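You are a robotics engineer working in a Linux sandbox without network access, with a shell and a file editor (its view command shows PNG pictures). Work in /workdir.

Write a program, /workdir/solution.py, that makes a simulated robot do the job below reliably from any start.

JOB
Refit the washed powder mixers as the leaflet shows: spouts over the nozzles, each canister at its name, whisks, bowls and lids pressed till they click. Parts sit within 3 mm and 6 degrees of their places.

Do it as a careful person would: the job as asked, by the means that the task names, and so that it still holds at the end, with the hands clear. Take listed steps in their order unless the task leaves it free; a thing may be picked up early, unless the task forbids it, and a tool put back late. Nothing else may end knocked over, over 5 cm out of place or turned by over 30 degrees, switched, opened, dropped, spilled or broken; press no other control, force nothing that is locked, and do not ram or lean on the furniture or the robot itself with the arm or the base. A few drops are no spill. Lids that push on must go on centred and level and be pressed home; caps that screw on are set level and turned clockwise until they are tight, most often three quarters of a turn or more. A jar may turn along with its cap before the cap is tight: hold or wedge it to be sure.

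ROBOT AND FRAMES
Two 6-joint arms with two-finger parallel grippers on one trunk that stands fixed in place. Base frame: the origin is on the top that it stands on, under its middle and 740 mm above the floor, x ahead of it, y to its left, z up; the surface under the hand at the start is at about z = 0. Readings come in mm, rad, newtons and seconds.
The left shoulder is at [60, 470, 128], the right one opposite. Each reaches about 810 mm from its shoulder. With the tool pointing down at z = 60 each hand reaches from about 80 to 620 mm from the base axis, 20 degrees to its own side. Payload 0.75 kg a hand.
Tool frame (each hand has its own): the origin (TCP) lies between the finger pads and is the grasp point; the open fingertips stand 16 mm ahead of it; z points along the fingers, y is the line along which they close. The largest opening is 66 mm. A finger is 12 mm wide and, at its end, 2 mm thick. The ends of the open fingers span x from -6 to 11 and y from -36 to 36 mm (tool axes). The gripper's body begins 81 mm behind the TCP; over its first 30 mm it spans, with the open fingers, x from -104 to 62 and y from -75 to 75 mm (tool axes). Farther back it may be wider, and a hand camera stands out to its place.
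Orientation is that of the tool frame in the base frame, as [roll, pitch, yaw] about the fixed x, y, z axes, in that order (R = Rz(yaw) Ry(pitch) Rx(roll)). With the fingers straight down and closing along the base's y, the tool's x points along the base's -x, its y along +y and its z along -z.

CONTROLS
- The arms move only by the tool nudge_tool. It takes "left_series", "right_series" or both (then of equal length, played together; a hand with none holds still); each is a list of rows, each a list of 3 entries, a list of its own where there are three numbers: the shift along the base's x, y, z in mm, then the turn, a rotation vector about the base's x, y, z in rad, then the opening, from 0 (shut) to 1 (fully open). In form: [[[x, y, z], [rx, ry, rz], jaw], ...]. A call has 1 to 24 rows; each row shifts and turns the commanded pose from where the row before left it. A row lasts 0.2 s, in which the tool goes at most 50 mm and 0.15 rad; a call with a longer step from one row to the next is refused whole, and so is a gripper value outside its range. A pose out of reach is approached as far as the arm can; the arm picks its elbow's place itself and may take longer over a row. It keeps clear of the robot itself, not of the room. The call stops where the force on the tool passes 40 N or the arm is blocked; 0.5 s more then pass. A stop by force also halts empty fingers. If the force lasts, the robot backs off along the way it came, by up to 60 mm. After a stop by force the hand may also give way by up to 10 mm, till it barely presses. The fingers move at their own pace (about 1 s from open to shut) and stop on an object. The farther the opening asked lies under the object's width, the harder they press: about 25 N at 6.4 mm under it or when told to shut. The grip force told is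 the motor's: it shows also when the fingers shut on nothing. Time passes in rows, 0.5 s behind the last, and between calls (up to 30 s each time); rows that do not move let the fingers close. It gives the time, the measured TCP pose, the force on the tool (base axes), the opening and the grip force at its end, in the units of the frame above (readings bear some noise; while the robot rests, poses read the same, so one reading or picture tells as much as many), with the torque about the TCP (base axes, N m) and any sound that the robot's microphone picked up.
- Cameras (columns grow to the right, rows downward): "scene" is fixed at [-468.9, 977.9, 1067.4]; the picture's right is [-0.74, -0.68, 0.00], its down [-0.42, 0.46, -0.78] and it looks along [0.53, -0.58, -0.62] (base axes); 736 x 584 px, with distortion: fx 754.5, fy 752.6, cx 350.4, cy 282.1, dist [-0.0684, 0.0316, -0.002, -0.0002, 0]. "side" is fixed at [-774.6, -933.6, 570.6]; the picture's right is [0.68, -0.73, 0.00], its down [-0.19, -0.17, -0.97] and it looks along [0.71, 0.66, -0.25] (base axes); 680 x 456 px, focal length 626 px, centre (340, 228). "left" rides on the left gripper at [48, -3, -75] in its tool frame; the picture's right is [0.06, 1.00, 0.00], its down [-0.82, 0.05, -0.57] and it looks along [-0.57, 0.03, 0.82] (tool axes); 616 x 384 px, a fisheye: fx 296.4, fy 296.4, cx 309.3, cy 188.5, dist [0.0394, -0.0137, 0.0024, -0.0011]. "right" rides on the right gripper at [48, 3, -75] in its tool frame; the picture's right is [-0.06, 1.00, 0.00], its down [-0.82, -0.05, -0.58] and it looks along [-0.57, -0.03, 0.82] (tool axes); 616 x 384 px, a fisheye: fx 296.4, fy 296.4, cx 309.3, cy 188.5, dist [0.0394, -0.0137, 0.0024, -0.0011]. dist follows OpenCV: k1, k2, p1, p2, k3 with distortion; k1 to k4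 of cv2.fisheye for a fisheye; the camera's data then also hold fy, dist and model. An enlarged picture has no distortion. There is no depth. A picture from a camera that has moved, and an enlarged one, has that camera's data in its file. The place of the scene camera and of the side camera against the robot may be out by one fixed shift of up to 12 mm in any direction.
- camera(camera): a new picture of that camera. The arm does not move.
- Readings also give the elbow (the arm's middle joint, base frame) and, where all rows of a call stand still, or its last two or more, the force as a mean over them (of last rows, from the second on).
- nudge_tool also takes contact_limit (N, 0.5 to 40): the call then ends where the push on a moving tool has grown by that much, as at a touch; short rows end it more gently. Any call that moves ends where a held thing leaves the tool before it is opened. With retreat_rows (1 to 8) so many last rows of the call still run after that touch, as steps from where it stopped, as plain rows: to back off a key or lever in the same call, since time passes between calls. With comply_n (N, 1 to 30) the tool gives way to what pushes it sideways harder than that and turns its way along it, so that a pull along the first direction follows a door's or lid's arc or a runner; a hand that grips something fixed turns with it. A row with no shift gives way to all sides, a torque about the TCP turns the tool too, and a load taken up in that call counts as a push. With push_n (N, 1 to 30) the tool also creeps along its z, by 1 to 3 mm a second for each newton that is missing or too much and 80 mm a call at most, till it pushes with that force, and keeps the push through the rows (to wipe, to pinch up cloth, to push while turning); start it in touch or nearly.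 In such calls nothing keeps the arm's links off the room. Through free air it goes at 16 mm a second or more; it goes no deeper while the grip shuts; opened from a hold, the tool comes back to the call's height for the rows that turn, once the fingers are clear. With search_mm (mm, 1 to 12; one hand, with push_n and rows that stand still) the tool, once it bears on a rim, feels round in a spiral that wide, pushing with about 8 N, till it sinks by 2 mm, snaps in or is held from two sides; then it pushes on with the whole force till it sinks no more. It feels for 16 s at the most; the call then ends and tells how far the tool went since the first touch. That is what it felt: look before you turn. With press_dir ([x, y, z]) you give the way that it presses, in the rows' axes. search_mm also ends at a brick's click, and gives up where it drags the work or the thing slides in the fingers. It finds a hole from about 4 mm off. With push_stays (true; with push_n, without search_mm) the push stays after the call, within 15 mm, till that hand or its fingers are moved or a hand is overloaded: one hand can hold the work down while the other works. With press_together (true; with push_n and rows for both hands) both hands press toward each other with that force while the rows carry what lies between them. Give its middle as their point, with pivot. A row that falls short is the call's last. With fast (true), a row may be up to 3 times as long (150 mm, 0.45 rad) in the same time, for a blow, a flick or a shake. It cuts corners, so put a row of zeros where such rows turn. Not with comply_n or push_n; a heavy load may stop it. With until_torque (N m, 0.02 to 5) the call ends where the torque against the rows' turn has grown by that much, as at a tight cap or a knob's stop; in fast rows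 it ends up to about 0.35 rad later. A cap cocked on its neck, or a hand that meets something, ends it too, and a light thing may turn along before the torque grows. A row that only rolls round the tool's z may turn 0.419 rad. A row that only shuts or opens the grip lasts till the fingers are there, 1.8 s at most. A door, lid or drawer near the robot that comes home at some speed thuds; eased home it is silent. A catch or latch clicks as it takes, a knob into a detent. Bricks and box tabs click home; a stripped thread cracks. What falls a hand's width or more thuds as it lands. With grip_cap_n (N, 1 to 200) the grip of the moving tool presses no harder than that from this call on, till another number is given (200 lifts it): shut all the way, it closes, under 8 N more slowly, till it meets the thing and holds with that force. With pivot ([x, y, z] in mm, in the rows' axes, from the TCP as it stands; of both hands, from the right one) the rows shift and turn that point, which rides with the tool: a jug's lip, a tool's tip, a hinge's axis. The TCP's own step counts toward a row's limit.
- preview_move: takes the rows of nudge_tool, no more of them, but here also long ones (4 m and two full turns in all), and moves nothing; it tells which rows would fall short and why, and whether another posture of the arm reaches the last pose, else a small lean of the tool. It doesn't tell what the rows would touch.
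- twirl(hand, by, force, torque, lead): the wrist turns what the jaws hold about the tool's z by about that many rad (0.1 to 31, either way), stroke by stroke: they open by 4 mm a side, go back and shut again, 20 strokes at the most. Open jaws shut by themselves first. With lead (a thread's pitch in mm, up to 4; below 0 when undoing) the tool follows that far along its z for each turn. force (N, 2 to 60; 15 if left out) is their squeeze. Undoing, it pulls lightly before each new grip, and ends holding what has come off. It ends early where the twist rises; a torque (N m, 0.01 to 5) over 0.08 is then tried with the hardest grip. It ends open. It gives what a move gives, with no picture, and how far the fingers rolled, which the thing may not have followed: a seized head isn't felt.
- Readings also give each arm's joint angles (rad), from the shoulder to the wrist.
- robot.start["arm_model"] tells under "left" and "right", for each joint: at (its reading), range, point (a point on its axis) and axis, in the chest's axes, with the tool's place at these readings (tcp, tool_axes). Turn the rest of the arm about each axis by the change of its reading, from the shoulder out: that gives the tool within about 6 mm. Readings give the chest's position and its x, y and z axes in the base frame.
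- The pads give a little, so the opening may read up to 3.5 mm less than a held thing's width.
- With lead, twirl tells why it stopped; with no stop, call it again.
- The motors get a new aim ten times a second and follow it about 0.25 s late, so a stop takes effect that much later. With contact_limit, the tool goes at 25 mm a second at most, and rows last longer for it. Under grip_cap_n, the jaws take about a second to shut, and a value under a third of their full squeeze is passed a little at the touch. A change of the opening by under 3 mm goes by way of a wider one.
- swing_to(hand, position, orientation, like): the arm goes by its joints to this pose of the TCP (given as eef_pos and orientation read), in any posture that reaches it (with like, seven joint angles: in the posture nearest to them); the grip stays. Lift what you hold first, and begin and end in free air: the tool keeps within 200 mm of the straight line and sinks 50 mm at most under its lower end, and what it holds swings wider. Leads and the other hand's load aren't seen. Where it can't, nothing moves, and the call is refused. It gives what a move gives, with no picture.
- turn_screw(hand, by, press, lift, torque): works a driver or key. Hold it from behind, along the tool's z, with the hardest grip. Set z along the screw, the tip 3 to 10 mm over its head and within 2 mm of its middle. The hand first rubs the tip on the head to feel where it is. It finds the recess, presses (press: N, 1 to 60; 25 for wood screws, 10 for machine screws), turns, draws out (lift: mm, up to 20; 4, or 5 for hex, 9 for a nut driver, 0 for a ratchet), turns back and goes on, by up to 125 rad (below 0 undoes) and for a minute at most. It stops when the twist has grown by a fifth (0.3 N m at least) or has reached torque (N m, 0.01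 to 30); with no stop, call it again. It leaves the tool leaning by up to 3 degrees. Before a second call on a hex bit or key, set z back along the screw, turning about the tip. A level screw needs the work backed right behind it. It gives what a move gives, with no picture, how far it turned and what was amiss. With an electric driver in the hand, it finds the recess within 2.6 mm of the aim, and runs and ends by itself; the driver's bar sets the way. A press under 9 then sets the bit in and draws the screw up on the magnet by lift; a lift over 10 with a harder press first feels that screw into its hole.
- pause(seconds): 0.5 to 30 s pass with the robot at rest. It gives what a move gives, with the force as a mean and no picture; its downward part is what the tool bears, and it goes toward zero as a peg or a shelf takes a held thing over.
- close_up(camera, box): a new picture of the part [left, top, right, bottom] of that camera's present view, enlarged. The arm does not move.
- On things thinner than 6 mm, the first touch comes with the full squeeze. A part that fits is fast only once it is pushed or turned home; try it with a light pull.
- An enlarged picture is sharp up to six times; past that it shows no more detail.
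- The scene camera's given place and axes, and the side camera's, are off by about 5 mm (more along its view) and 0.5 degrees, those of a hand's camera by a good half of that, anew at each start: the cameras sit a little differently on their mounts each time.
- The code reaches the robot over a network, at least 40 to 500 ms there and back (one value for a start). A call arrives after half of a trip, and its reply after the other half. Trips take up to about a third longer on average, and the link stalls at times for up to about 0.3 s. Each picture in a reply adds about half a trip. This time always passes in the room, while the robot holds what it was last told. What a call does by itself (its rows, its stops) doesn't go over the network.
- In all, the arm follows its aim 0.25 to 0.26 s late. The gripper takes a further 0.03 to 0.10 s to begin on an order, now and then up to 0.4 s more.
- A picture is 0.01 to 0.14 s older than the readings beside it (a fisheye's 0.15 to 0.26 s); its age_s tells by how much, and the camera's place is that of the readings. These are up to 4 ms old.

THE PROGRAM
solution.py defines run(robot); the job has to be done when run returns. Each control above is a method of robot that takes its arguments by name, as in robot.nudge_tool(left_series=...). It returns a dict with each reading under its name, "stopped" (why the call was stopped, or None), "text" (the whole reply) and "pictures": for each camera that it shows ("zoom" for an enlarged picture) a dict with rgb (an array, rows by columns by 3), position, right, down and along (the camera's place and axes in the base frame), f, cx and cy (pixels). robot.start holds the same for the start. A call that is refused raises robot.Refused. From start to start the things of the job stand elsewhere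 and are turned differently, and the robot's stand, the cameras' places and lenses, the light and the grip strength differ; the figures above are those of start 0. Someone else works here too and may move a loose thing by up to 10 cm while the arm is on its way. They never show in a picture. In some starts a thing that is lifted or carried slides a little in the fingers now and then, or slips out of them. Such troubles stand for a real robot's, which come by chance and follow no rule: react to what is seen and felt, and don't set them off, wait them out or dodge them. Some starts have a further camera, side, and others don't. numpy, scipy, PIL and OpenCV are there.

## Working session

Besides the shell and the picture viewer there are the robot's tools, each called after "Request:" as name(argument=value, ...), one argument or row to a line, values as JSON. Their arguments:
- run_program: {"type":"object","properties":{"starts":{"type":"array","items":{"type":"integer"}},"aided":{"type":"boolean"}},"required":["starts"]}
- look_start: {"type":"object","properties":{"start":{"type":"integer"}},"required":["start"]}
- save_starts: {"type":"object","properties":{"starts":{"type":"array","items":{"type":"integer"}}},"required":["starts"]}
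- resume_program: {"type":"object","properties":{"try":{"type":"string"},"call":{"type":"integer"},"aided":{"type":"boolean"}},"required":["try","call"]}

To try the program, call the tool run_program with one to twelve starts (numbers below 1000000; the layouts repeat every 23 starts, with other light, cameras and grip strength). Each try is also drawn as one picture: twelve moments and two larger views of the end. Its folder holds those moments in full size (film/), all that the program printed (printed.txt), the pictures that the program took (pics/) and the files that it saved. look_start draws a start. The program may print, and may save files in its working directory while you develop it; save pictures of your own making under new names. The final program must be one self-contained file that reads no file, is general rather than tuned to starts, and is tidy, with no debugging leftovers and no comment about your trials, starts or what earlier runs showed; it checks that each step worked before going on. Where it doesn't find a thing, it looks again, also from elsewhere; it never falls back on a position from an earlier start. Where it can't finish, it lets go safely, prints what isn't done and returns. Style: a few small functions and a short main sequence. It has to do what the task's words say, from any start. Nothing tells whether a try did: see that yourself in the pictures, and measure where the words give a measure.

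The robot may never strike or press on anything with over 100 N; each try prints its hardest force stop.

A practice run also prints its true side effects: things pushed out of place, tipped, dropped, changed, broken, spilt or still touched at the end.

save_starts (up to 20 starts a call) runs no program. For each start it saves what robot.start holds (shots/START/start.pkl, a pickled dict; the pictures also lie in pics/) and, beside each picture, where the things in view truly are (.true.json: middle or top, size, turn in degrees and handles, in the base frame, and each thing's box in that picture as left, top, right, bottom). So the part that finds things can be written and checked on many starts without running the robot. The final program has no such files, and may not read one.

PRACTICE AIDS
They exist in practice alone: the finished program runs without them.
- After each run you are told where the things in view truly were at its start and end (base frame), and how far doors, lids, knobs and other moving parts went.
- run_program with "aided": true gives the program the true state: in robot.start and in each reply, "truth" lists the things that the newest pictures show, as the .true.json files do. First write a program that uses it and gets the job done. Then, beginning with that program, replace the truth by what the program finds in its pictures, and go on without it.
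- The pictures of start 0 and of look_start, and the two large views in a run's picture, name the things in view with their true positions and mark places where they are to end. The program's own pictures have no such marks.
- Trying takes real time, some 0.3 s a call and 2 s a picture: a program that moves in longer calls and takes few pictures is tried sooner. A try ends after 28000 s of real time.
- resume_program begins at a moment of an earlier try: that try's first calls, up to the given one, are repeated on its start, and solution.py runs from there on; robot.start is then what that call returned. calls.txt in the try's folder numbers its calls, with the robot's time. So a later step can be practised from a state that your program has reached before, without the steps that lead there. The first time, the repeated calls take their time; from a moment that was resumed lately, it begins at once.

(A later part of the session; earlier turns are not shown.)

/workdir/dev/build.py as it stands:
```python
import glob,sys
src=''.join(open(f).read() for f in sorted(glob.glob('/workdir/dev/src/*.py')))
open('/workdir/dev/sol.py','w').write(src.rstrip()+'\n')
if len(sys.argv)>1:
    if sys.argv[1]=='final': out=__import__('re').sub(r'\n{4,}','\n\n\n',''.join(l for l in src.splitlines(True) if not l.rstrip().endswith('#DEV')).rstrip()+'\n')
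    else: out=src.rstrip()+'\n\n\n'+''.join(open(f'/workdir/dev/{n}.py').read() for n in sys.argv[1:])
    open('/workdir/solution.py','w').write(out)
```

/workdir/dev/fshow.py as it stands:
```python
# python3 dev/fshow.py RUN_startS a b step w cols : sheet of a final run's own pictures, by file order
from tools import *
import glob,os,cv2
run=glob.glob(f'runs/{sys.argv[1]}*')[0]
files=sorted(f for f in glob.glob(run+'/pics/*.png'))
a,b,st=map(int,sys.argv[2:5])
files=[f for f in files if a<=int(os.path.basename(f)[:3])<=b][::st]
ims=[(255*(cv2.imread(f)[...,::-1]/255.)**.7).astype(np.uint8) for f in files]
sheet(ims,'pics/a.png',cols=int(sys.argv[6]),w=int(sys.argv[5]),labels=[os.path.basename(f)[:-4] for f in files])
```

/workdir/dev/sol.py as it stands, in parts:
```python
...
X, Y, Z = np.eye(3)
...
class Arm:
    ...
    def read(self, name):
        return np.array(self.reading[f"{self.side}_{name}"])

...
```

```bash
cd /workdir; cat /tmp/r0.txt /tmp/r1.txt | wc -l; cat /tmp/r0.txt /tmp/r1.txt | grep -v "^L[0-9]* [0-9]* \(\([a-z][a-z][0-9]*\(y[0-9]*\)\?\) \?\)*$" | cut -c1-200; python3 - <<'EOF'
import re,collections
S=collections.defaultdict(list); Y=collections.defaultdict(list)
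for l in open('/tmp/r0.txt').read().split('\n')+open('/tmp/r1.txt').read().split('\n'):
    if not l.startswith('L'): continue
    p=l.split()
    for i,t in enumerate(p[2:]):
        m=re.match(r'([a-z]{2})(\d+)',t)
        if m: S[m[1]+('*' if i==11 else '')].append((int(m[2]),int(p[1])))
    m=re.search(r'y(\d+)',l); Y[int(p[0][1:])].append(int(m[1]) if m else None)
for k,v in S.items(): print(k,sorted(v)[:6],'median',sorted(v)[len(v)//2][0])
for k in sorted(Y): print(k,Y[k],end='; ')
EOF
```

```text
91
L16 16 le56y388 ma43 co23 li66 li63 st45 st42 bo63 bo54 no63 no60(4/5)!! no56 se49 se48 wh59 wh34
L2 2 le56y418 ma43 co19 li64 li47 st44 st40 bo54 bo45 no35 no21 no27(9/10)!! se47 se44 wh51 wh44
L2 94 le55y423 ma41 co15 li65 li57 st38 st32 bo60 bo46 no40 no26 no34(7/7)!! se42 se39 wh51 wh48
L9 124 le68y328 ma44 co19 li63 li62 st37 st36 bo56(6/5)!! bo53 no30 no29 no55 se46 se45 wh54 wh50
L3 49 le64y286 ma33 co14 li62 li61 st43 st29 bo53(2/9)!! bo50 no57 no40 no54 se40 se27 wh54 wh49
L13 59 le73y317 ma38 co20 li64 li62 st47 st44 bo52 bo50(2/10)!! no37 no27 no54 se44 se40 wh53 wh53
L18 133 le77y274 ma34 co22 li65 li62 st47 st39 bo60(6/7)!! bo52 no40 no40 no57 se48 se44 wh67 wh54
L20 135 le59y388 ma28 co20 li66 li62 st45 st41 bo55 bo50 no40 no35 no30(4/-17)!! se47 se46 wh65 wh51
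L3 3 le71y288 ma36 co15 li67 li58 st45 st39 bo55 bo49(3/6)!! no58 no43 no55 se46 se29 wh60 wh51
le [(46, 168), (47, 127), (49, 113), (51, 58), (51, 99), (51, 122)] median 62
ma [(16, 67), (18, 109), (19, 113), (19, 136), (21, 44), (26, 112)] median 37
co [(12, 29), (12, 120), (13, 8), (13, 72), (13, 95), (14, 5)] median 19
li [(47, 2), (49, 117), (50, 2), (54, 109), (56, 24), (56, 65)] median 63
st [(26, 109), (27, 132), (28, 4), (28, 25), (29, 37), (29, 49)] median 41
bo [(40, 103), (42, 42), (43, 65), (44, 2), (44, 11), (44, 117)] median 53
no [(21, 2), (21, 2), (21, 25), (22, 0), (22, 92), (22, 115)] median 37
no* [(27, 2), (30, 135), (34, 94), (47, 120), (48, 13), (48, 115)] median 54
se [(20, 118), (23, 95), (25, 72), (26, 3), (27, 49), (29, 3)] median 46
wh [(34, 16), (35, 108), (36, 131), (37, 62), (38, 104), (38, 127)] median 56
0 [385, 388, 386, 386]; 1 [279, 275, 275, 276, 275, 275, 276]; 2 [418, 423, 423, 412, 418]; 3 [289, 285, 286, 287, 286, 288]; 4 [397, 396, 397, 396, 397]; 5 [332, 333, 331, 332]; 6 [415, 412, 413, 412]; 7 [411, 413, 415, 413]; 8 [337, 336, 336, 336, 337]; 9 [328, 328, 328]; 10 [290, 288, 289]; 11 [331, 326, 326]; 12 [393, 402, 398]; 13 [317, 317, 317, 315]; 14 [369, 369, 369, 366]; 15 [244, 244]; 16 [388, 388, 387, 387, 383]; 17 [258, 258]; 18 [270, 274]; 19 [341, 341, 341, 341, 341]; 20 [387, 388]; 21 [393, 392, 394, 390]; 22 [423, 423, 421, 425, 427]; 
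```

```bash
cd /workdir; python3 dev/build.py final; python3 /tmp/unused.py; awk '{ if (length($0)>140) n++ } END {print n+0, "long lines"}' solution.py; rm -rf dev/src_v8; cp -r dev/src dev/src_v8; cp solution.py dev/final_v8.py; diff dev/final_v7.py solution.py | grep "^>"
```

```text
def run 1973
undefined set()
longest [(16, 'take'), (18, 'cheapest'), (18, 'press_home'), (20, 'find'), (20, 'put_on'), (21, 'solid'), (21, 'stopover_costs'), (24, 'sort_colours'), (26, 'refit'), (28, 'fit_shape')]
139
0 long lines
> FACING = either(0, 75, 3) * DEG  # the headings in which the leaflet can be read from the robot's side
> def best_of(pairs):
>     """Of pairs of a pose and how well it suits, the best."""
>     return max(pairs, key=lambda pair: pair[1])
> 
> 
>         yaws = FACING if kind is LEAFLET else np.arange(0, 360 / (kind.body_turns if upright(rest) else 1), 10) * DEG
>                 T, support = best_of(laid_by_edges(bench, near, kind, U) for U in T @ kind.jogs @ rest)
>     near, yaws = norm(TABLE[..., :2] - place[:2], axis=2) < 0.7 * kind.size.max(), ROUND * DEG
>         rest = shifted(tipped(kind.body, pitch, heading * DEG), place[2] * Z)
>         middle = apply(rest, kind.specks).mean(0)
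>         rest = shifted(rest, middle * [-1, -1, 0])
>         share = np.float32(agreement(views, kind.colour, TABLE + Z * middle[2]) ** 2)
>         points, weights = stencil(kind, rest)
>         spots = likely_places(share, near, points, weights, yaws, 3) + [place * [1, 1, 0]]
>         T = best_of(laid_by_colour(views, kind.colour, points, weights, spot, yaws) for spot in spots)[0]
>             yield best_of(laid_by_edges(bench, views, kind, U) for U in way @ kind.jogs @ rest)[0]
```

Request:
run_program(
  starts=[176,177,178,179,180,181,182,183,184,185,186,191],
)

```text
start 176: the program ran to its end; ended at 1183 s after 507 calls; force stops 0; side effects: none; picture: runs/040_start176/film.png
truly, at the start (base frame, mm): bowl seal middle [371.0, 264.0, 5.0], turned 102.0 degrees; drink nozzle middle [181.0, -125.0, 17.0], turned 14.0 degrees; steam trap middle [516.0, -78.0, 10.0], turned 7.0 degrees; matcha canister middle [315.0, -469.0, 50.0], turned -112.0 degrees; bowl seal middle [134.0, 97.0, 5.0], turned 16.0 degrees; drink nozzle middle [152.0, -270.0, 17.0], turned -85.0 degrees; steam trap middle [265.0, 141.0, 10.0], turned 177.0 degrees; cocoa canister middle [198.0, 357.0, 50.0], turned 159.0 degrees; whisk wheel middle [470.0, 281.0, 13.0], turned -13.0 degrees; mixer bowl middle [298.0, -224.0, 31.0], turned 113.0 degrees; canister lid middle [473.0, -273.0, 14.0], turned 88.0 degrees; whisk wheel middle [457.0, 335.0, 13.0], turned 29.0 degrees; mixer bowl middle [303.0, -352.0, 31.0], turned -66.0 degrees; canister lid middle [423.0, 127.0, 14.0], turned 112.0 degrees; nozzle stand middle [205.0, -265.0, 11.0], turned -90.0 degrees; mixer leaflet middle [611.0, 245.0, 133.0], turned -91.0 degrees
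truly, at the end (base frame, mm): bowl seal middle [265.0, 5.0, 60.0], turned 128.0 degrees; drink nozzle middle [212.0, 4.0, 31.0], turned 175.0 degrees; steam trap middle [264.0, -105.0, 119.0], turned 2.0 degrees; matcha canister middle [341.0, 5.0, 190.0], turned -90.0 degrees; bowl seal middle [265.0, -105.0, 60.0], turned -79.0 degrees; drink nozzle middle [214.0, -104.0, 31.0], turned 28.0 degrees; steam trap middle [266.0, 5.0, 119.0], turned 177.0 degrees; cocoa canister middle [341.0, -106.0, 190.0], turned -90.0 degrees; whisk wheel middle [265.0, -105.0, 78.0], turned -125.0 degrees; mixer bowl middle [251.0, 5.0, 86.0], turned -90.0 degrees; canister lid middle [367.0, -106.0, 247.0], turned 90.0 degrees; whisk wheel middle [265.0, 5.0, 78.0], turned 174.0 degrees; mixer bowl middle [251.0, -105.0, 86.0], turned -90.0 degrees; canister lid middle [367.0, 5.0, 247.0], turned 91.0 degrees; nozzle stand middle [205.0, -265.0, 11.0], turned -90.0 degrees
Trying again: the seal is not right in its seat
Trying again: the seal did not come up
Trying again: the whisk is not where it was

start 177: the program ran to its end; ended at 1240 s after 477 calls; force stops 0; side effects: none; picture: runs/040_start177/film.png
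truly, at the start (base frame, mm): bowl seal middle [405.0, 311.0, 5.0], turned 152.0 degrees; drink nozzle middle [242.0, -78.0, 10.0], turned 77.0 degrees; steam trap middle [572.0, 35.0, 10.0], turned 146.0 degrees; matcha canister middle [311.0, -376.0, 50.0], turned -1.0 degrees; bowl seal middle [198.0, 38.0, 5.0], turned -113.0 degrees; drink nozzle middle [233.0, -276.0, 10.0], turned -137.0 degrees; steam trap middle [104.0, 107.0, 10.0], turned 179.0 degrees; cocoa canister middle [302.0, 509.0, 50.0], turned 136.0 degrees; whisk wheel middle [416.0, 214.0, 13.0], turned 85.0 degrees; mixer bowl middle [347.0, -112.0, 31.0], turned -165.0 degrees; canister lid middle [565.0, -133.0, 14.0], turned -80.0 degrees; whisk wheel middle [283.0, 302.0, 13.0], turned 148.0 degrees; mixer bowl middle [429.0, -267.0, 31.0], turned -79.0 degrees; canister lid middle [471.0, 407.0, 14.0], turned 58.0 degrees; nozzle stand middle [224.0, -205.0, 11.0], turned -76.0 degrees
truly, at the end (base frame, mm): bowl seal middle [315.0, 105.0, 60.0], turned 169.0 degrees; drink nozzle middle [264.0, 106.0, 31.0], turned -125.0 degrees; steam trap middle [315.0, -4.0, 119.0], turned 121.0 degrees; matcha canister middle [390.0, 105.0, 190.0], turned -90.0 degrees; bowl seal middle [315.0, -5.0, 60.0], turned -144.0 degrees; drink nozzle middle [264.0, -5.0, 31.0], turned -13.0 degrees; steam trap middle [315.0, 105.0, 119.0], turned -121.0 degrees; cocoa canister middle [391.0, -5.0, 190.0], turned -90.0 degrees; whisk wheel middle [315.0, -5.0, 78.0], turned -139.0 degrees; mixer bowl middle [301.0, 105.0, 86.0], turned -90.0 degrees; canister lid middle [417.0, -5.0, 247.0], turned -91.0 degrees; whisk wheel middle [315.0, 105.0, 79.0], turned 175.0 degrees; mixer bowl middle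 [301.0, -5.0, 86.0], turned -89.0 degrees; canister lid middle [417.0, 105.0, 247.0], turned 90.0 degrees; nozzle stand middle [224.0, -205.0, 11.0], turned -76.0 degrees

start 178: the program ran to its end; ended at 959 s after 417 calls; force stops 0; side effects: none; picture: runs/040_start178/film.png
truly, at the start (base frame, mm): bowl seal middle [171.0, -15.0, 5.0], turned 101.0 degrees; drink nozzle middle [141.0, -200.0, 17.0], turned -121.0 degrees; steam trap middle [160.0, 69.0, 10.0], turned -122.0 degrees; matcha canister middle [262.0, -547.0, 50.0], turned 102.0 degrees; bowl seal middle [98.0, -47.0, 5.0], turned -4.0 degrees; drink nozzle middle [189.0, -205.0, 17.0], turned 151.0 degrees; steam trap middle [316.0, 128.0, 10.0], turned 153.0 degrees; cocoa canister middle [159.0, 318.0, 50.0], turned -153.0 degrees; whisk wheel middle [410.0, 128.0, 13.0], turned -111.0 degrees; mixer bowl middle [301.0, -235.0, 31.0], turned -78.0 degrees; canister lid middle [527.0, -282.0, 14.0], turned -24.0 degrees; whisk wheel middle [229.0, 172.0, 13.0], turned 170.0 degrees; mixer bowl middle [254.0, -370.0, 31.0], turned -85.0 degrees; canister lid middle [376.0, 246.0, 14.0], turned -23.0 degrees; nozzle stand middle [205.0, -265.0, 11.0], turned -90.0 degrees
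truly, at the end (base frame, mm): bowl seal middle [265.0, 5.0, 60.0], turned 101.0 degrees; drink nozzle middle [214.0, 6.0, 31.0], turned -12.0 degrees; steam trap middle [265.0, -105.0, 119.0], turned 178.0 degrees; matcha canister middle [341.0, 6.0, 190.0], turned -90.0 degrees; bowl seal middle [265.0, -105.0, 60.0], turned -123.0 degrees; drink nozzle middle [214.0, -106.0, 31.0], turned -103.0 degrees; steam trap middle [265.0, 6.0, 119.0], turned 148.0 degrees; cocoa canister middle [340.0, -105.0, 190.0], turned -90.0 degrees; whisk wheel middle [265.0, -105.0, 79.0], turned 12.0 degrees; mixer bowl middle [251.0, 5.0, 86.0], turned -90.0 degrees; canister lid middle [367.0, -105.0, 247.0], turned -90.0 degrees; whisk wheel middle [266.0, 5.0, 79.0], turned -171.0 degrees; mixer bowl middle [251.0, -105.0, 86.0], turned -91.0 degrees; canister lid middle [367.0, 5.0, 247.0], turned 90.0 degrees; nozzle stand middle [205.0, -265.0, 11.0], turned -90.0 degrees; mixer leaflet middle [627.0, 261.0, 133.0], turned -93.0 degrees

start 179: the program ran to its end; ended at 1076 s after 440 calls; force stops 0; side effects: none; picture: runs/040_start179/film.png
truly, at the start (base frame, mm): bowl seal middle [254.0, 173.0, 5.0], turned -82.0 degrees; drink nozzle middle [146.0, -76.0, 17.0], turned 165.0 degrees; steam trap middle [157.0, 150.0, 10.0], turned -66.0 degrees; matcha canister middle [364.0, -404.0, 50.0], turned 99.0 degrees; bowl seal middle [160.0, 252.0, 5.0], turned -82.0 degrees; drink nozzle middle [99.0, -188.0, 17.0], turned 63.0 degrees; steam trap middle [276.0, 298.0, 10.0], turned 32.0 degrees; cocoa canister middle [338.0, 458.0, 50.0], turned 141.0 degrees; whisk wheel middle [517.0, 342.0, 13.0], turned -60.0 degrees; mixer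 bowl middle [367.0, -192.0, 31.0], turned -76.0 degrees; canister lid middle [630.0, -118.0, 14.0], turned -75.0 degrees; whisk wheel middle [210.0, -79.0, 13.0], turned 39.0 degrees; mixer bowl middle [370.0, -298.0, 31.0], turned -93.0 degrees; canister lid middle [400.0, 265.0, 14.0], turned 122.0 degrees; nozzle stand middle [255.0, -215.0, 11.0], turned -90.0 degrees
truly, at the end (base frame, mm): bowl seal middle [315.0, -55.0, 60.0], turned 173.0 degrees; drink nozzle middle [264.0, 55.0, 31.0], turned -118.0 degrees; steam trap middle [315.0, -54.0, 119.0], turned -117.0 degrees; matcha canister middle [390.0, 55.0, 190.0], turned -90.0 degrees; bowl seal middle [315.0, 55.0, 60.0], turned -22.0 degrees; drink nozzle middle [262.0, -55.0, 31.0], turned 162.0 degrees; steam trap middle [315.0, 54.0, 119.0], turned 47.0 degrees; cocoa canister middle [390.0, -56.0, 190.0], turned -90.0 degrees; whisk wheel middle [316.0, 55.0, 79.0], turned -47.0 degrees; mixer bowl middle [301.0, 55.0, 86.0], turned -90.0 degrees; canister lid middle [417.0, -55.0, 247.0], turned -90.0 degrees; whisk wheel middle [315.0, -55.0, 78.0], turned -24.0 degrees; mixer bowl middle [301.0, -55.0, 86.0], turned -90.0 degrees; canister lid middle [417.0, 55.0, 247.0], turned -89.0 degrees; nozzle stand middle [255.0, -215.0, 11.0], turned -90.0 degrees

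start 180: the program ran to its end; ended at 987 s after 426 calls; force stops 0; side effects: none; picture: runs/040_start180/film.png
truly, at the start (base frame, mm): bowl seal middle [242.0, 168.0, 5.0], turned 76.0 degrees; drink nozzle middle [259.0, -115.0, 17.0], turned 79.0 degrees; steam trap middle [563.0, -14.0, 10.0], turned -157.0 degrees; matcha canister middle [362.0, -449.0, 50.0], turned 77.0 degrees; bowl seal middle [109.0, 232.0, 5.0], turned -132.0 degrees; drink nozzle middle [159.0, -159.0, 17.0], turned 47.0 degrees; steam trap middle [268.0, 271.0, 10.0], turned 24.0 degrees; cocoa canister middle [282.0, 463.0, 50.0], turned -46.0 degrees; whisk wheel middle [529.0, 126.0, 13.0], turned 144.0 degrees; mixer bowl middle [363.0, -196.0, 31.0], turned -82.0 degrees; canister lid middle [539.0, -224.0, 14.0], turned -34.0 degrees; whisk wheel middle [153.0, 103.0, 13.0], turned -8.0 degrees; mixer bowl middle [351.0, -302.0, 31.0], turned -166.0 degrees; canister lid middle [449.0, 368.0, 14.0], turned -160.0 degrees; nozzle stand middle [255.0, -215.0, 11.0], turned -90.0 degrees; mixer leaflet middle [679.0, 345.0, 133.0], turned -90.0 degrees
truly, at the end (base frame, mm): bowl seal middle [315.0, -55.0, 60.0], turned -127.0 degrees; drink nozzle middle [262.0, 55.0, 31.0], turned 37.0 degrees; steam trap middle [315.0, -56.0, 119.0], turned -134.0 degrees; matcha canister middle [391.0, 55.0, 190.0], turned -90.0 degrees; bowl seal middle [315.0, 55.0, 60.0], turned -53.0 degrees; drink nozzle middle [263.0, -55.0, 31.0], turned 147.0 degrees; steam trap middle [315.0, 55.0, 119.0], turned 56.0 degrees; cocoa canister middle [391.0, -55.0, 190.0], turned -90.0 degrees; whisk wheel middle [315.0, 55.0, 79.0], turned -147.0 degrees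; mixer bowl middle [301.0, 55.0, 86.0], turned -90.0 degrees; canister lid middle [417.0, -55.0, 247.0], turned -89.0 degrees; whisk wheel middle [316.0, -55.0, 79.0], turned -88.0 degrees; mixer bowl middle [301.0, -55.0, 86.0], turned -89.0 degrees; canister lid middle [418.0, 55.0, 247.0], turned 90.0 degrees; nozzle stand middle [255.0, -215.0, 11.0], turned -90.0 degrees
Trying again: the hand was stopped: stopped in row 8 (left hand): the held thing left the tool; the commanded pose is now the measured one
Trying again: the hand was stopped: stopped in row 9 (left hand): the held thing left the tool; the commanded pose is now the measured one

start 181: the program ran to its end; ended at 1202 s after 502 calls; force stops 0; side effects: none; picture: runs/040_start181/film.png
truly, at the start (base frame, mm): bowl seal middle [113.0, 204.0, 5.0], turned 21.0 degrees; drink nozzle middle [177.0, -57.0, 17.0], turned -36.0 degrees; steam trap middle [209.0, 221.0, 10.0], turned 117.0 degrees; matcha canister middle [352.0, -393.0, 50.0], turned -49.0 degrees; bowl seal middle [136.0, 51.0, 5.0], turned -114.0 degrees; drink nozzle middle [223.0, -257.0, 25.0], turned 8.0 degrees; steam trap middle [268.0, 346.0, 10.0], turned -62.0 degrees; cocoa canister middle [409.0, 449.0, 50.0], turned 180.0 degrees; whisk wheel middle [468.0, 165.0, 13.0], turned -105.0 degrees; mixer bowl middle [332.0, -132.0, 31.0], turned 47.0 degrees; canister lid middle [568.0, -172.0, 14.0], turned -98.0 degrees; whisk wheel middle [305.0, 457.0, 13.0], turned 96.0 degrees; mixer bowl middle [328.0, -260.0, 31.0], turned -100.0 degrees; canister lid middle [421.0, 277.0, 14.0], turned 26.0 degrees; nozzle stand middle [201.0, -217.0, 11.0], turned -81.0 degrees
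truly, at the end (base frame, mm): bowl seal middle [265.0, 105.0, 60.0], turned 79.0 degrees; drink nozzle middle [213.0, 105.0, 31.0], turned -138.0 degrees; steam trap middle [265.0, -5.0, 119.0], turned 149.0 degrees; matcha canister middle [340.0, 105.0, 190.0], turned -90.0 degrees; bowl seal middle [265.0, -5.0, 60.0], turned 156.0 degrees; drink nozzle middle [213.0, -5.0, 31.0], turned 141.0 degrees; steam trap middle [264.0, 105.0, 119.0], turned -44.0 degrees; cocoa canister middle [341.0, -5.0, 190.0], turned -90.0 degrees; whisk wheel middle [265.0, -4.0, 79.0], turned 30.0 degrees; mixer bowl middle [251.0, 105.0, 86.0], turned -90.0 degrees; canister lid middle [367.0, -5.0, 247.0], turned -90.0 degrees; whisk wheel middle [265.0, 105.0, 78.0], turned 103.0 degrees; mixer bowl middle [251.0, -5.0, 86.0], turned -90.0 degrees; canister lid middle [366.0, 106.0, 247.0], turned 91.0 degrees; mixer leaflet middle [621.0, 397.0, 133.0], turned -90.0 degrees; nozzle stand middle [201.0, -217.0, 11.0], turned -81.0 degrees
Trying again: the hand was stopped: stopped in row 8 (right hand): the held thing left the tool; the commanded pose is now the measured one
Trying again: the hand was stopped on its way: stopped in row 7 (right hand): the held thing left the tool; the commanded pose is now the measured one
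Trying again: the matcha canister is not where it was

start 182: the program ran to its end; ended at 1152 s after 469 calls; force stops 0; side effects: none; picture: runs/040_start182/film.png
truly, at the start (base frame, mm): bowl seal middle [82.0, -31.0, 5.0], turned 8.0 degrees; drink nozzle middle [156.0, -108.0, 17.0], turned 110.0 degrees; steam trap middle [22.0, 260.0, 10.0], turned -88.0 degrees; matcha canister middle [370.0, -370.0, 50.0], turned 87.0 degrees; bowl seal middle [143.0, 187.0, 5.0], turned 137.0 degrees; drink nozzle middle [74.0, -108.0, 17.0], turned -79.0 degrees; steam trap middle [536.0, 16.0, 10.0], turned -41.0 degrees; cocoa canister middle [412.0, 527.0, 50.0], turned -128.0 degrees; whisk wheel middle [153.0, 32.0, 13.0], turned -117.0 degrees; mixer bowl middle [319.0, -135.0, 31.0], turned 171.0 degrees; canister lid middle [464.0, -162.0, 14.0], turned -137.0 degrees; whisk wheel middle [481.0, 114.0, 13.0], turned 64.0 degrees; mixer bowl middle [302.0, -273.0, 31.0], turned -180.0 degrees; canister lid middle [443.0, 336.0, 14.0], turned -36.0 degrees; nozzle stand middle [205.0, -165.0, 11.0], turned -90.0 degrees; mixer leaflet middle [629.0, 395.0, 133.0], turned -90.0 degrees
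truly, at the end (base frame, mm): bowl seal middle [265.0, -5.0, 60.0], turned -138.0 degrees; drink nozzle middle [213.0, -5.0, 31.0], turned -147.0 degrees; steam trap middle [266.0, 106.0, 119.0], turned -1.0 degrees; matcha canister middle [340.0, 105.0, 190.0], turned -90.0 degrees; bowl seal middle [265.0, 105.0, 60.0], turned 168.0 degrees; drink nozzle middle [214.0, 104.0, 31.0], turned 9.0 degrees; steam trap middle [265.0, -4.0, 119.0], turned -135.0 degrees; cocoa canister middle [340.0, -5.0, 190.0], turned -90.0 degrees; whisk wheel middle [266.0, -5.0, 79.0], turned 161.0 degrees; mixer bowl middle [251.0, 105.0, 86.0], turned -90.0 degrees; canister lid middle [366.0, -5.0, 247.0], turned 90.0 degrees; whisk wheel middle [265.0, 105.0, 79.0], turned 144.0 degrees; mixer bowl middle [251.0, -5.0, 86.0], turned -90.0 degrees; canister lid middle [366.0, 105.0, 247.0], turned -90.0 degrees; mixer leaflet middle [629.0, 395.0, 133.0], turned -90.0 degrees
Trying again: the seal is not where it was
Trying again: the hand was stopped: stopped in row 4 (left hand): the held thing left the tool; the commanded pose is now the measured one

start 183: the program ran to its end; ended at 1103 s after 477 calls; force stops 0; side effects: none; picture: runs/040_start183/film.png
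truly, at the start (base frame, mm): bowl seal middle [326.0, 386.0, 5.0], turned 119.0 degrees; drink nozzle middle [200.0, -80.0, 17.0], turned -49.0 degrees; steam trap middle [319.0, 252.0, 10.0], turned -57.0 degrees; matcha canister middle [251.0, -369.0, 50.0], turned -62.0 degrees; bowl seal middle [122.0, 125.0, 5.0], turned 50.0 degrees; drink nozzle middle [142.0, -50.0, 25.0], turned 97.0 degrees; steam trap middle [503.0, 155.0, 10.0], turned -68.0 degrees; cocoa canister middle [311.0, 514.0, 50.0], turned -89.0 degrees; whisk wheel middle [143.0, 194.0, 13.0], turned 139.0 degrees; mixer bowl middle [381.0, -125.0, 31.0], turned -22.0 degrees; canister lid middle [556.0, 37.0, 14.0], turned 145.0 degrees; whisk wheel middle [137.0, 268.0, 13.0], turned -68.0 degrees; mixer bowl middle [265.0, -211.0, 31.0], turned -105.0 degrees; canister lid middle [441.0, 297.0, 14.0], turned 6.0 degrees; nozzle stand middle [124.0, -41.0, 11.0], turned -108.0 degrees
truly, at the end (base frame, mm): bowl seal middle [265.0, 105.0, 60.0], turned 123.0 degrees; drink nozzle middle [213.0, -5.0, 31.0], turned 68.0 degrees; steam trap middle [265.0, 105.0, 119.0], turned -33.0 degrees; matcha canister middle [341.0, 105.0, 190.0], turned -90.0 degrees; bowl seal middle [265.0, -5.0, 60.0], turned 122.0 degrees; drink nozzle middle [213.0, 106.0, 31.0], turned -1.0 degrees; steam trap middle [265.0, -5.0, 119.0], turned -14.0 degrees; cocoa canister middle [340.0, -5.0, 190.0], turned -90.0 degrees; whisk wheel middle [265.0, -5.0, 78.0], turned -151.0 degrees; mixer bowl middle [251.0, 105.0, 86.0], turned -90.0 degrees; canister lid middle [366.0, -5.0, 247.0], turned 90.0 degrees; whisk wheel middle [265.0, 105.0, 78.0], turned -164.0 degrees; mixer bowl middle [251.0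, -5.0, 86.0], turned -91.0 degrees; canister lid middle [367.0, 105.0, 247.0], turned 90.0 degrees; mixer leaflet middle [630.0, 427.0, 133.0], turned -90.0 degrees
Trying again: the bowl is not where it was

start 184: the program ran to its end; ended at 1162 s after 460 calls; force stops 0; side effects: none; picture: runs/040_start184/film.png
truly, at the start (base frame, mm): bowl seal middle [393.0, 256.0, 5.0], turned -44.0 degrees; drink nozzle middle [77.0, -49.0, 17.0], turned -94.0 degrees; steam trap middle [176.0, 75.0, 10.0], turned 144.0 degrees; matcha canister middle [310.0, -399.0, 50.0], turned 59.0 degrees; bowl seal middle [230.0, 326.0, 5.0], turned -166.0 degrees; drink nozzle middle [246.0, -175.0, 25.0], turned -91.0 degrees; steam trap middle [56.0, 228.0, 10.0], turned 138.0 degrees; cocoa canister middle [352.0, 473.0, 50.0], turned 10.0 degrees; whisk wheel middle [246.0, 227.0, 13.0], turned 52.0 degrees; mixer bowl middle [351.0, -116.0, 31.0], turned 145.0 degrees; canister lid middle [523.0, -195.0, 14.0], turned 130.0 degrees; whisk wheel middle [523.0, 226.0, 13.0], turned 165.0 degrees; mixer bowl middle [366.0, -252.0, 31.0], turned -87.0 degrees; canister lid middle [465.0, 366.0, 14.0], turned -19.0 degrees; nozzle stand middle [246.0, -148.0, 11.0], turned -91.0 degrees
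truly, at the end (base frame, mm): bowl seal middle [315.0, -5.0, 60.0], turned -27.0 degrees; drink nozzle middle [263.0, 106.0, 31.0], turned 138.0 degrees; steam trap middle [315.0, -4.0, 119.0], turned 93.0 degrees; matcha canister middle [391.0, 106.0, 190.0], turned -90.0 degrees; drink nozzle middle [263.0, -6.0, 31.0], turned 38.0 degrees; steam trap middle [315.0, 105.0, 119.0], turned -149.0 degrees; cocoa canister middle [391.0, -4.0, 190.0], turned -90.0 degrees; whisk wheel middle [316.0, 105.0, 79.0], turned 99.0 degrees; mixer bowl middle [301.0, 106.0, 86.0], turned -92.0 degrees; canister lid middle [417.0, -4.0, 247.0], turned -90.0 degrees; mixer bowl middle [301.0, -5.0, 86.0], turned -90.0 degrees; canister lid middle [418.0, 106.0, 247.0], turned 90.0 degrees; mixer leaflet middle [659.0, 390.0, 133.0], turned -90.0 degrees
Trying again: the matcha canister is not where it was

start 185: the program ran to its end; ended at 1257 s after 481 calls; force stops 0; side effects: none; picture: runs/040_start185/film.png
truly, at the start (base frame, mm): bowl seal middle [294.0, 315.0, 5.0], turned -62.0 degrees; drink nozzle middle [327.0, -162.0, 21.0], turned -81.0 degrees; steam trap middle [514.0, 278.0, 10.0], turned 89.0 degrees; matcha canister middle [330.0, -487.0, 50.0], turned -122.0 degrees; bowl seal middle [436.0, 223.0, 5.0], turned 85.0 degrees; drink nozzle middle [235.0, -189.0, 25.0], turned -167.0 degrees; steam trap middle [64.0, 172.0, 10.0], turned 67.0 degrees; cocoa canister middle [442.0, 425.0, 50.0], turned -176.0 degrees; whisk wheel middle [324.0, 120.0, 13.0], turned -131.0 degrees; mixer bowl middle [366.0, -243.0, 31.0], turned -78.0 degrees; canister lid middle [575.0, -120.0, 14.0], turned -42.0 degrees; whisk wheel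 middle [552.0, 8.0, 13.0], turned 84.0 degrees; mixer bowl middle [345.0, -357.0, 31.0], turned -88.0 degrees; canister lid middle [535.0, 109.0, 14.0], turned -173.0 degrees; nozzle stand middle [213.0, -182.0, 11.0], turned -79.0 degrees; mixer leaflet middle [686.0, 277.0, 133.0], turned -90.0 degrees
truly, at the end (base frame, mm): bowl seal middle [315.0, 5.0, 60.0], turned -34.0 degrees; drink nozzle middle [263.0, 5.0, 31.0], turned -166.0 degrees; steam trap middle [315.0, 5.0, 119.0], turned 97.0 degrees; matcha canister middle [390.0, 4.0, 190.0], turned -90.0 degrees; bowl seal middle [315.0, -105.0, 60.0], turned -154.0 degrees; drink nozzle middle [263.0, -105.0, 31.0], turned -41.0 degrees; steam trap middle [314.0, -105.0, 119.0], turned 4.0 degrees; cocoa canister middle [391.0, -105.0, 190.0], turned -90.0 degrees; whisk wheel middle [315.0, 5.0, 78.0], turned -123.0 degrees; mixer bowl middle [301.0, 5.0, 86.0], turned -90.0 degrees; canister lid middle [417.0, -105.0, 247.0], turned 90.0 degrees; whisk wheel middle [315.0, -105.0, 78.0], turned 164.0 degrees; mixer bowl middle [301.0, -105.0, 86.0], turned -90.0 degrees; canister lid middle [417.0, 4.0, 247.0], turned -90.0 degrees; nozzle stand middle [213.0, -182.0, 11.0], turned -79.0 degrees

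start 186: the program ran to its end; ended at 1017 s after 433 calls; force stops 0; side effects: none; picture: runs/040_start186/film.png
truly, at the start (base frame, mm): bowl seal middle [119.0, 31.0, 5.0], turned 50.0 degrees; drink nozzle middle [202.0, -65.0, 17.0], turned -50.0 degrees; steam trap middle [583.0, 98.0, 10.0], turned -92.0 degrees; matcha canister middle [263.0, -412.0, 50.0], turned -56.0 degrees; bowl seal middle [227.0, 317.0, 5.0], turned -112.0 degrees; drink nozzle middle [149.0, -200.0, 25.0], turned -99.0 degrees; steam trap middle [222.0, 410.0, 10.0], turned -175.0 degrees; cocoa canister middle [376.0, 432.0, 50.0], turned 59.0 degrees; whisk wheel middle [121.0, -64.0, 13.0], turned -37.0 degrees; mixer bowl middle [382.0, -111.0, 31.0], turned -11.0 degrees; canister lid middle [540.0, -137.0, 14.0], turned -9.0 degrees; whisk wheel middle [59.0, 306.0, 13.0], turned -174.0 degrees; mixer bowl middle [274.0, -158.0, 31.0], turned -131.0 degrees; canister lid middle [370.0, 246.0, 14.0], turned -2.0 degrees; nozzle stand middle [153.0, -174.0, 11.0], turned -99.0 degrees
truly, at the end (base frame, mm): bowl seal middle [265.0, -5.0, 60.0], turned 146.0 degrees; drink nozzle middle [213.0, 106.0, 31.0], turned 61.0 degrees; steam trap middle [265.0, -5.0, 119.0], turned -95.0 degrees; matcha canister middle [340.0, 106.0, 190.0], turned -90.0 degrees; bowl seal middle [265.0, 105.0, 60.0], turned -101.0 degrees; drink nozzle middle [212.0, -6.0, 31.0], turned -1.0 degrees; steam trap middle [265.0, 105.0, 119.0], turned -121.0 degrees; cocoa canister middle [341.0, -5.0, 190.0], turned -90.0 degrees; whisk wheel middle [265.0, -5.0, 79.0], turned 7.0 degrees; mixer bowl middle [251.0, 105.0, 86.0], turned -90.0 degrees; canister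 lid middle [368.0, -5.0, 247.0], turned 90.0 degrees; whisk wheel middle [265.0, 105.0, 78.0], turned 109.0 degrees; mixer bowl middle [251.0, -5.0, 86.0], turned -90.0 degrees; canister lid middle [366.0, 106.0, 247.0], turned 90.0 degrees; mixer leaflet middle [622.0, 420.0, 133.0], turned -91.0 degrees
Trying again: the whisk is not where it was

start 191: the program ran to its end; ended at 1056 s after 441 calls; force stops 0; side effects: none; picture: runs/040_start191/film.png
truly, at the start (base frame, mm): bowl seal middle [126.0, 87.0, 5.0], turned -163.0 degrees; drink nozzle middle [117.0, -87.0, 25.0], turned 17.0 degrees; steam trap middle [158.0, 192.0, 10.0], turned 92.0 degrees; matcha canister middle [367.0, -354.0, 50.0], turned -89.0 degrees; bowl seal middle [362.0, 226.0, 5.0], turned 129.0 degrees; drink nozzle middle [111.0, -214.0, 17.0], turned -95.0 degrees; steam trap middle [253.0, 225.0, 10.0], turned 45.0 degrees; cocoa canister middle [421.0, 425.0, 50.0], turned 123.0 degrees; whisk wheel middle [535.0, 18.0, 13.0], turned 159.0 degrees; mixer bowl middle [262.0, -132.0, 31.0], turned -94.0 degrees; canister lid middle [546.0, -111.0, 14.0], turned 142.0 degrees; whisk wheel middle [218.0, 435.0, 13.0], turned 109.0 degrees; mixer bowl middle [333.0, -241.0, 31.0], turned -112.0 degrees; canister lid middle [474.0, 194.0, 14.0], turned -171.0 degrees; nozzle stand middle [111.0, -86.0, 11.0], turned -59.0 degrees
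truly, at the end (base frame, mm): bowl seal middle [265.0, -5.0, 60.0], turned 129.0 degrees; drink nozzle middle [213.0, 105.0, 31.0], turned 97.0 degrees; steam trap middle [265.0, -4.0, 119.0], turned 164.0 degrees; matcha canister middle [340.0, 106.0, 190.0], turned -90.0 degrees; bowl seal middle [265.0, 105.0, 60.0], turned -62.0 degrees; drink nozzle middle [214.0, -5.0, 31.0], turned 11.0 degrees; steam trap middle [266.0, 105.0, 119.0], turned 38.0 degrees; cocoa canister middle [340.0, -5.0, 190.0], turned -90.0 degrees; whisk wheel middle [265.0, -5.0, 78.0], turned -87.0 degrees; mixer bowl middle [251.0, 105.0, 86.0], turned -89.0 degrees; canister lid middle [366.0, -5.0, 247.0], turned 90.0 degrees; whisk wheel middle [265.0, 105.0, 78.0], turned -60.0 degrees; mixer bowl middle [251.0, -5.0, 86.0], turned -90.0 degrees; canister lid middle [367.0, 106.0, 247.0], turned -90.0 degrees; mixer leaflet middle [638.0, 414.0, 133.0], turned -90.0 degrees
```

```bash
cd /workdir; rm -f pics/a.png; python3 dev/fshow.py 040_start184 76 200 3 300 5; cmp solution.py dev/final_v8.py && echo same
```

```text
same
```

View /workdir/pics/a.png

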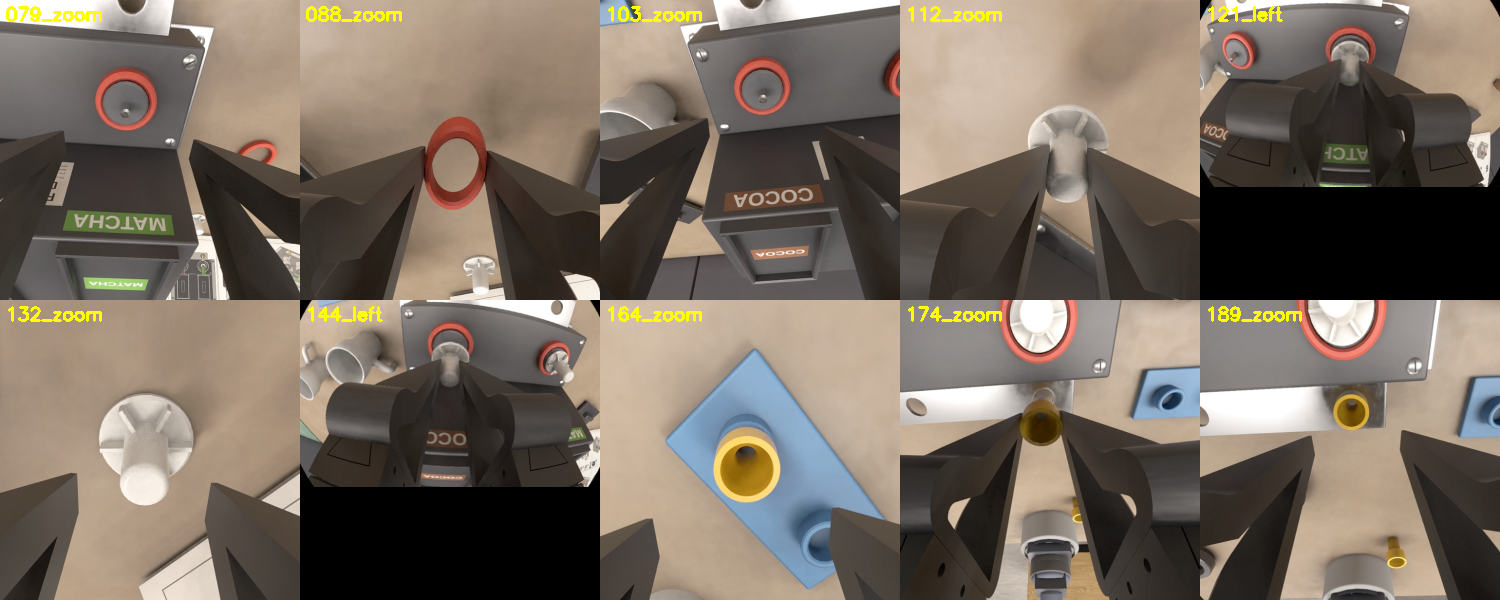

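```bash
cd /workdir; rm -f pics/a.png; python3 dev/fshow.py 040_start176 66 150 1 240 6
```

```text
(no output)
```

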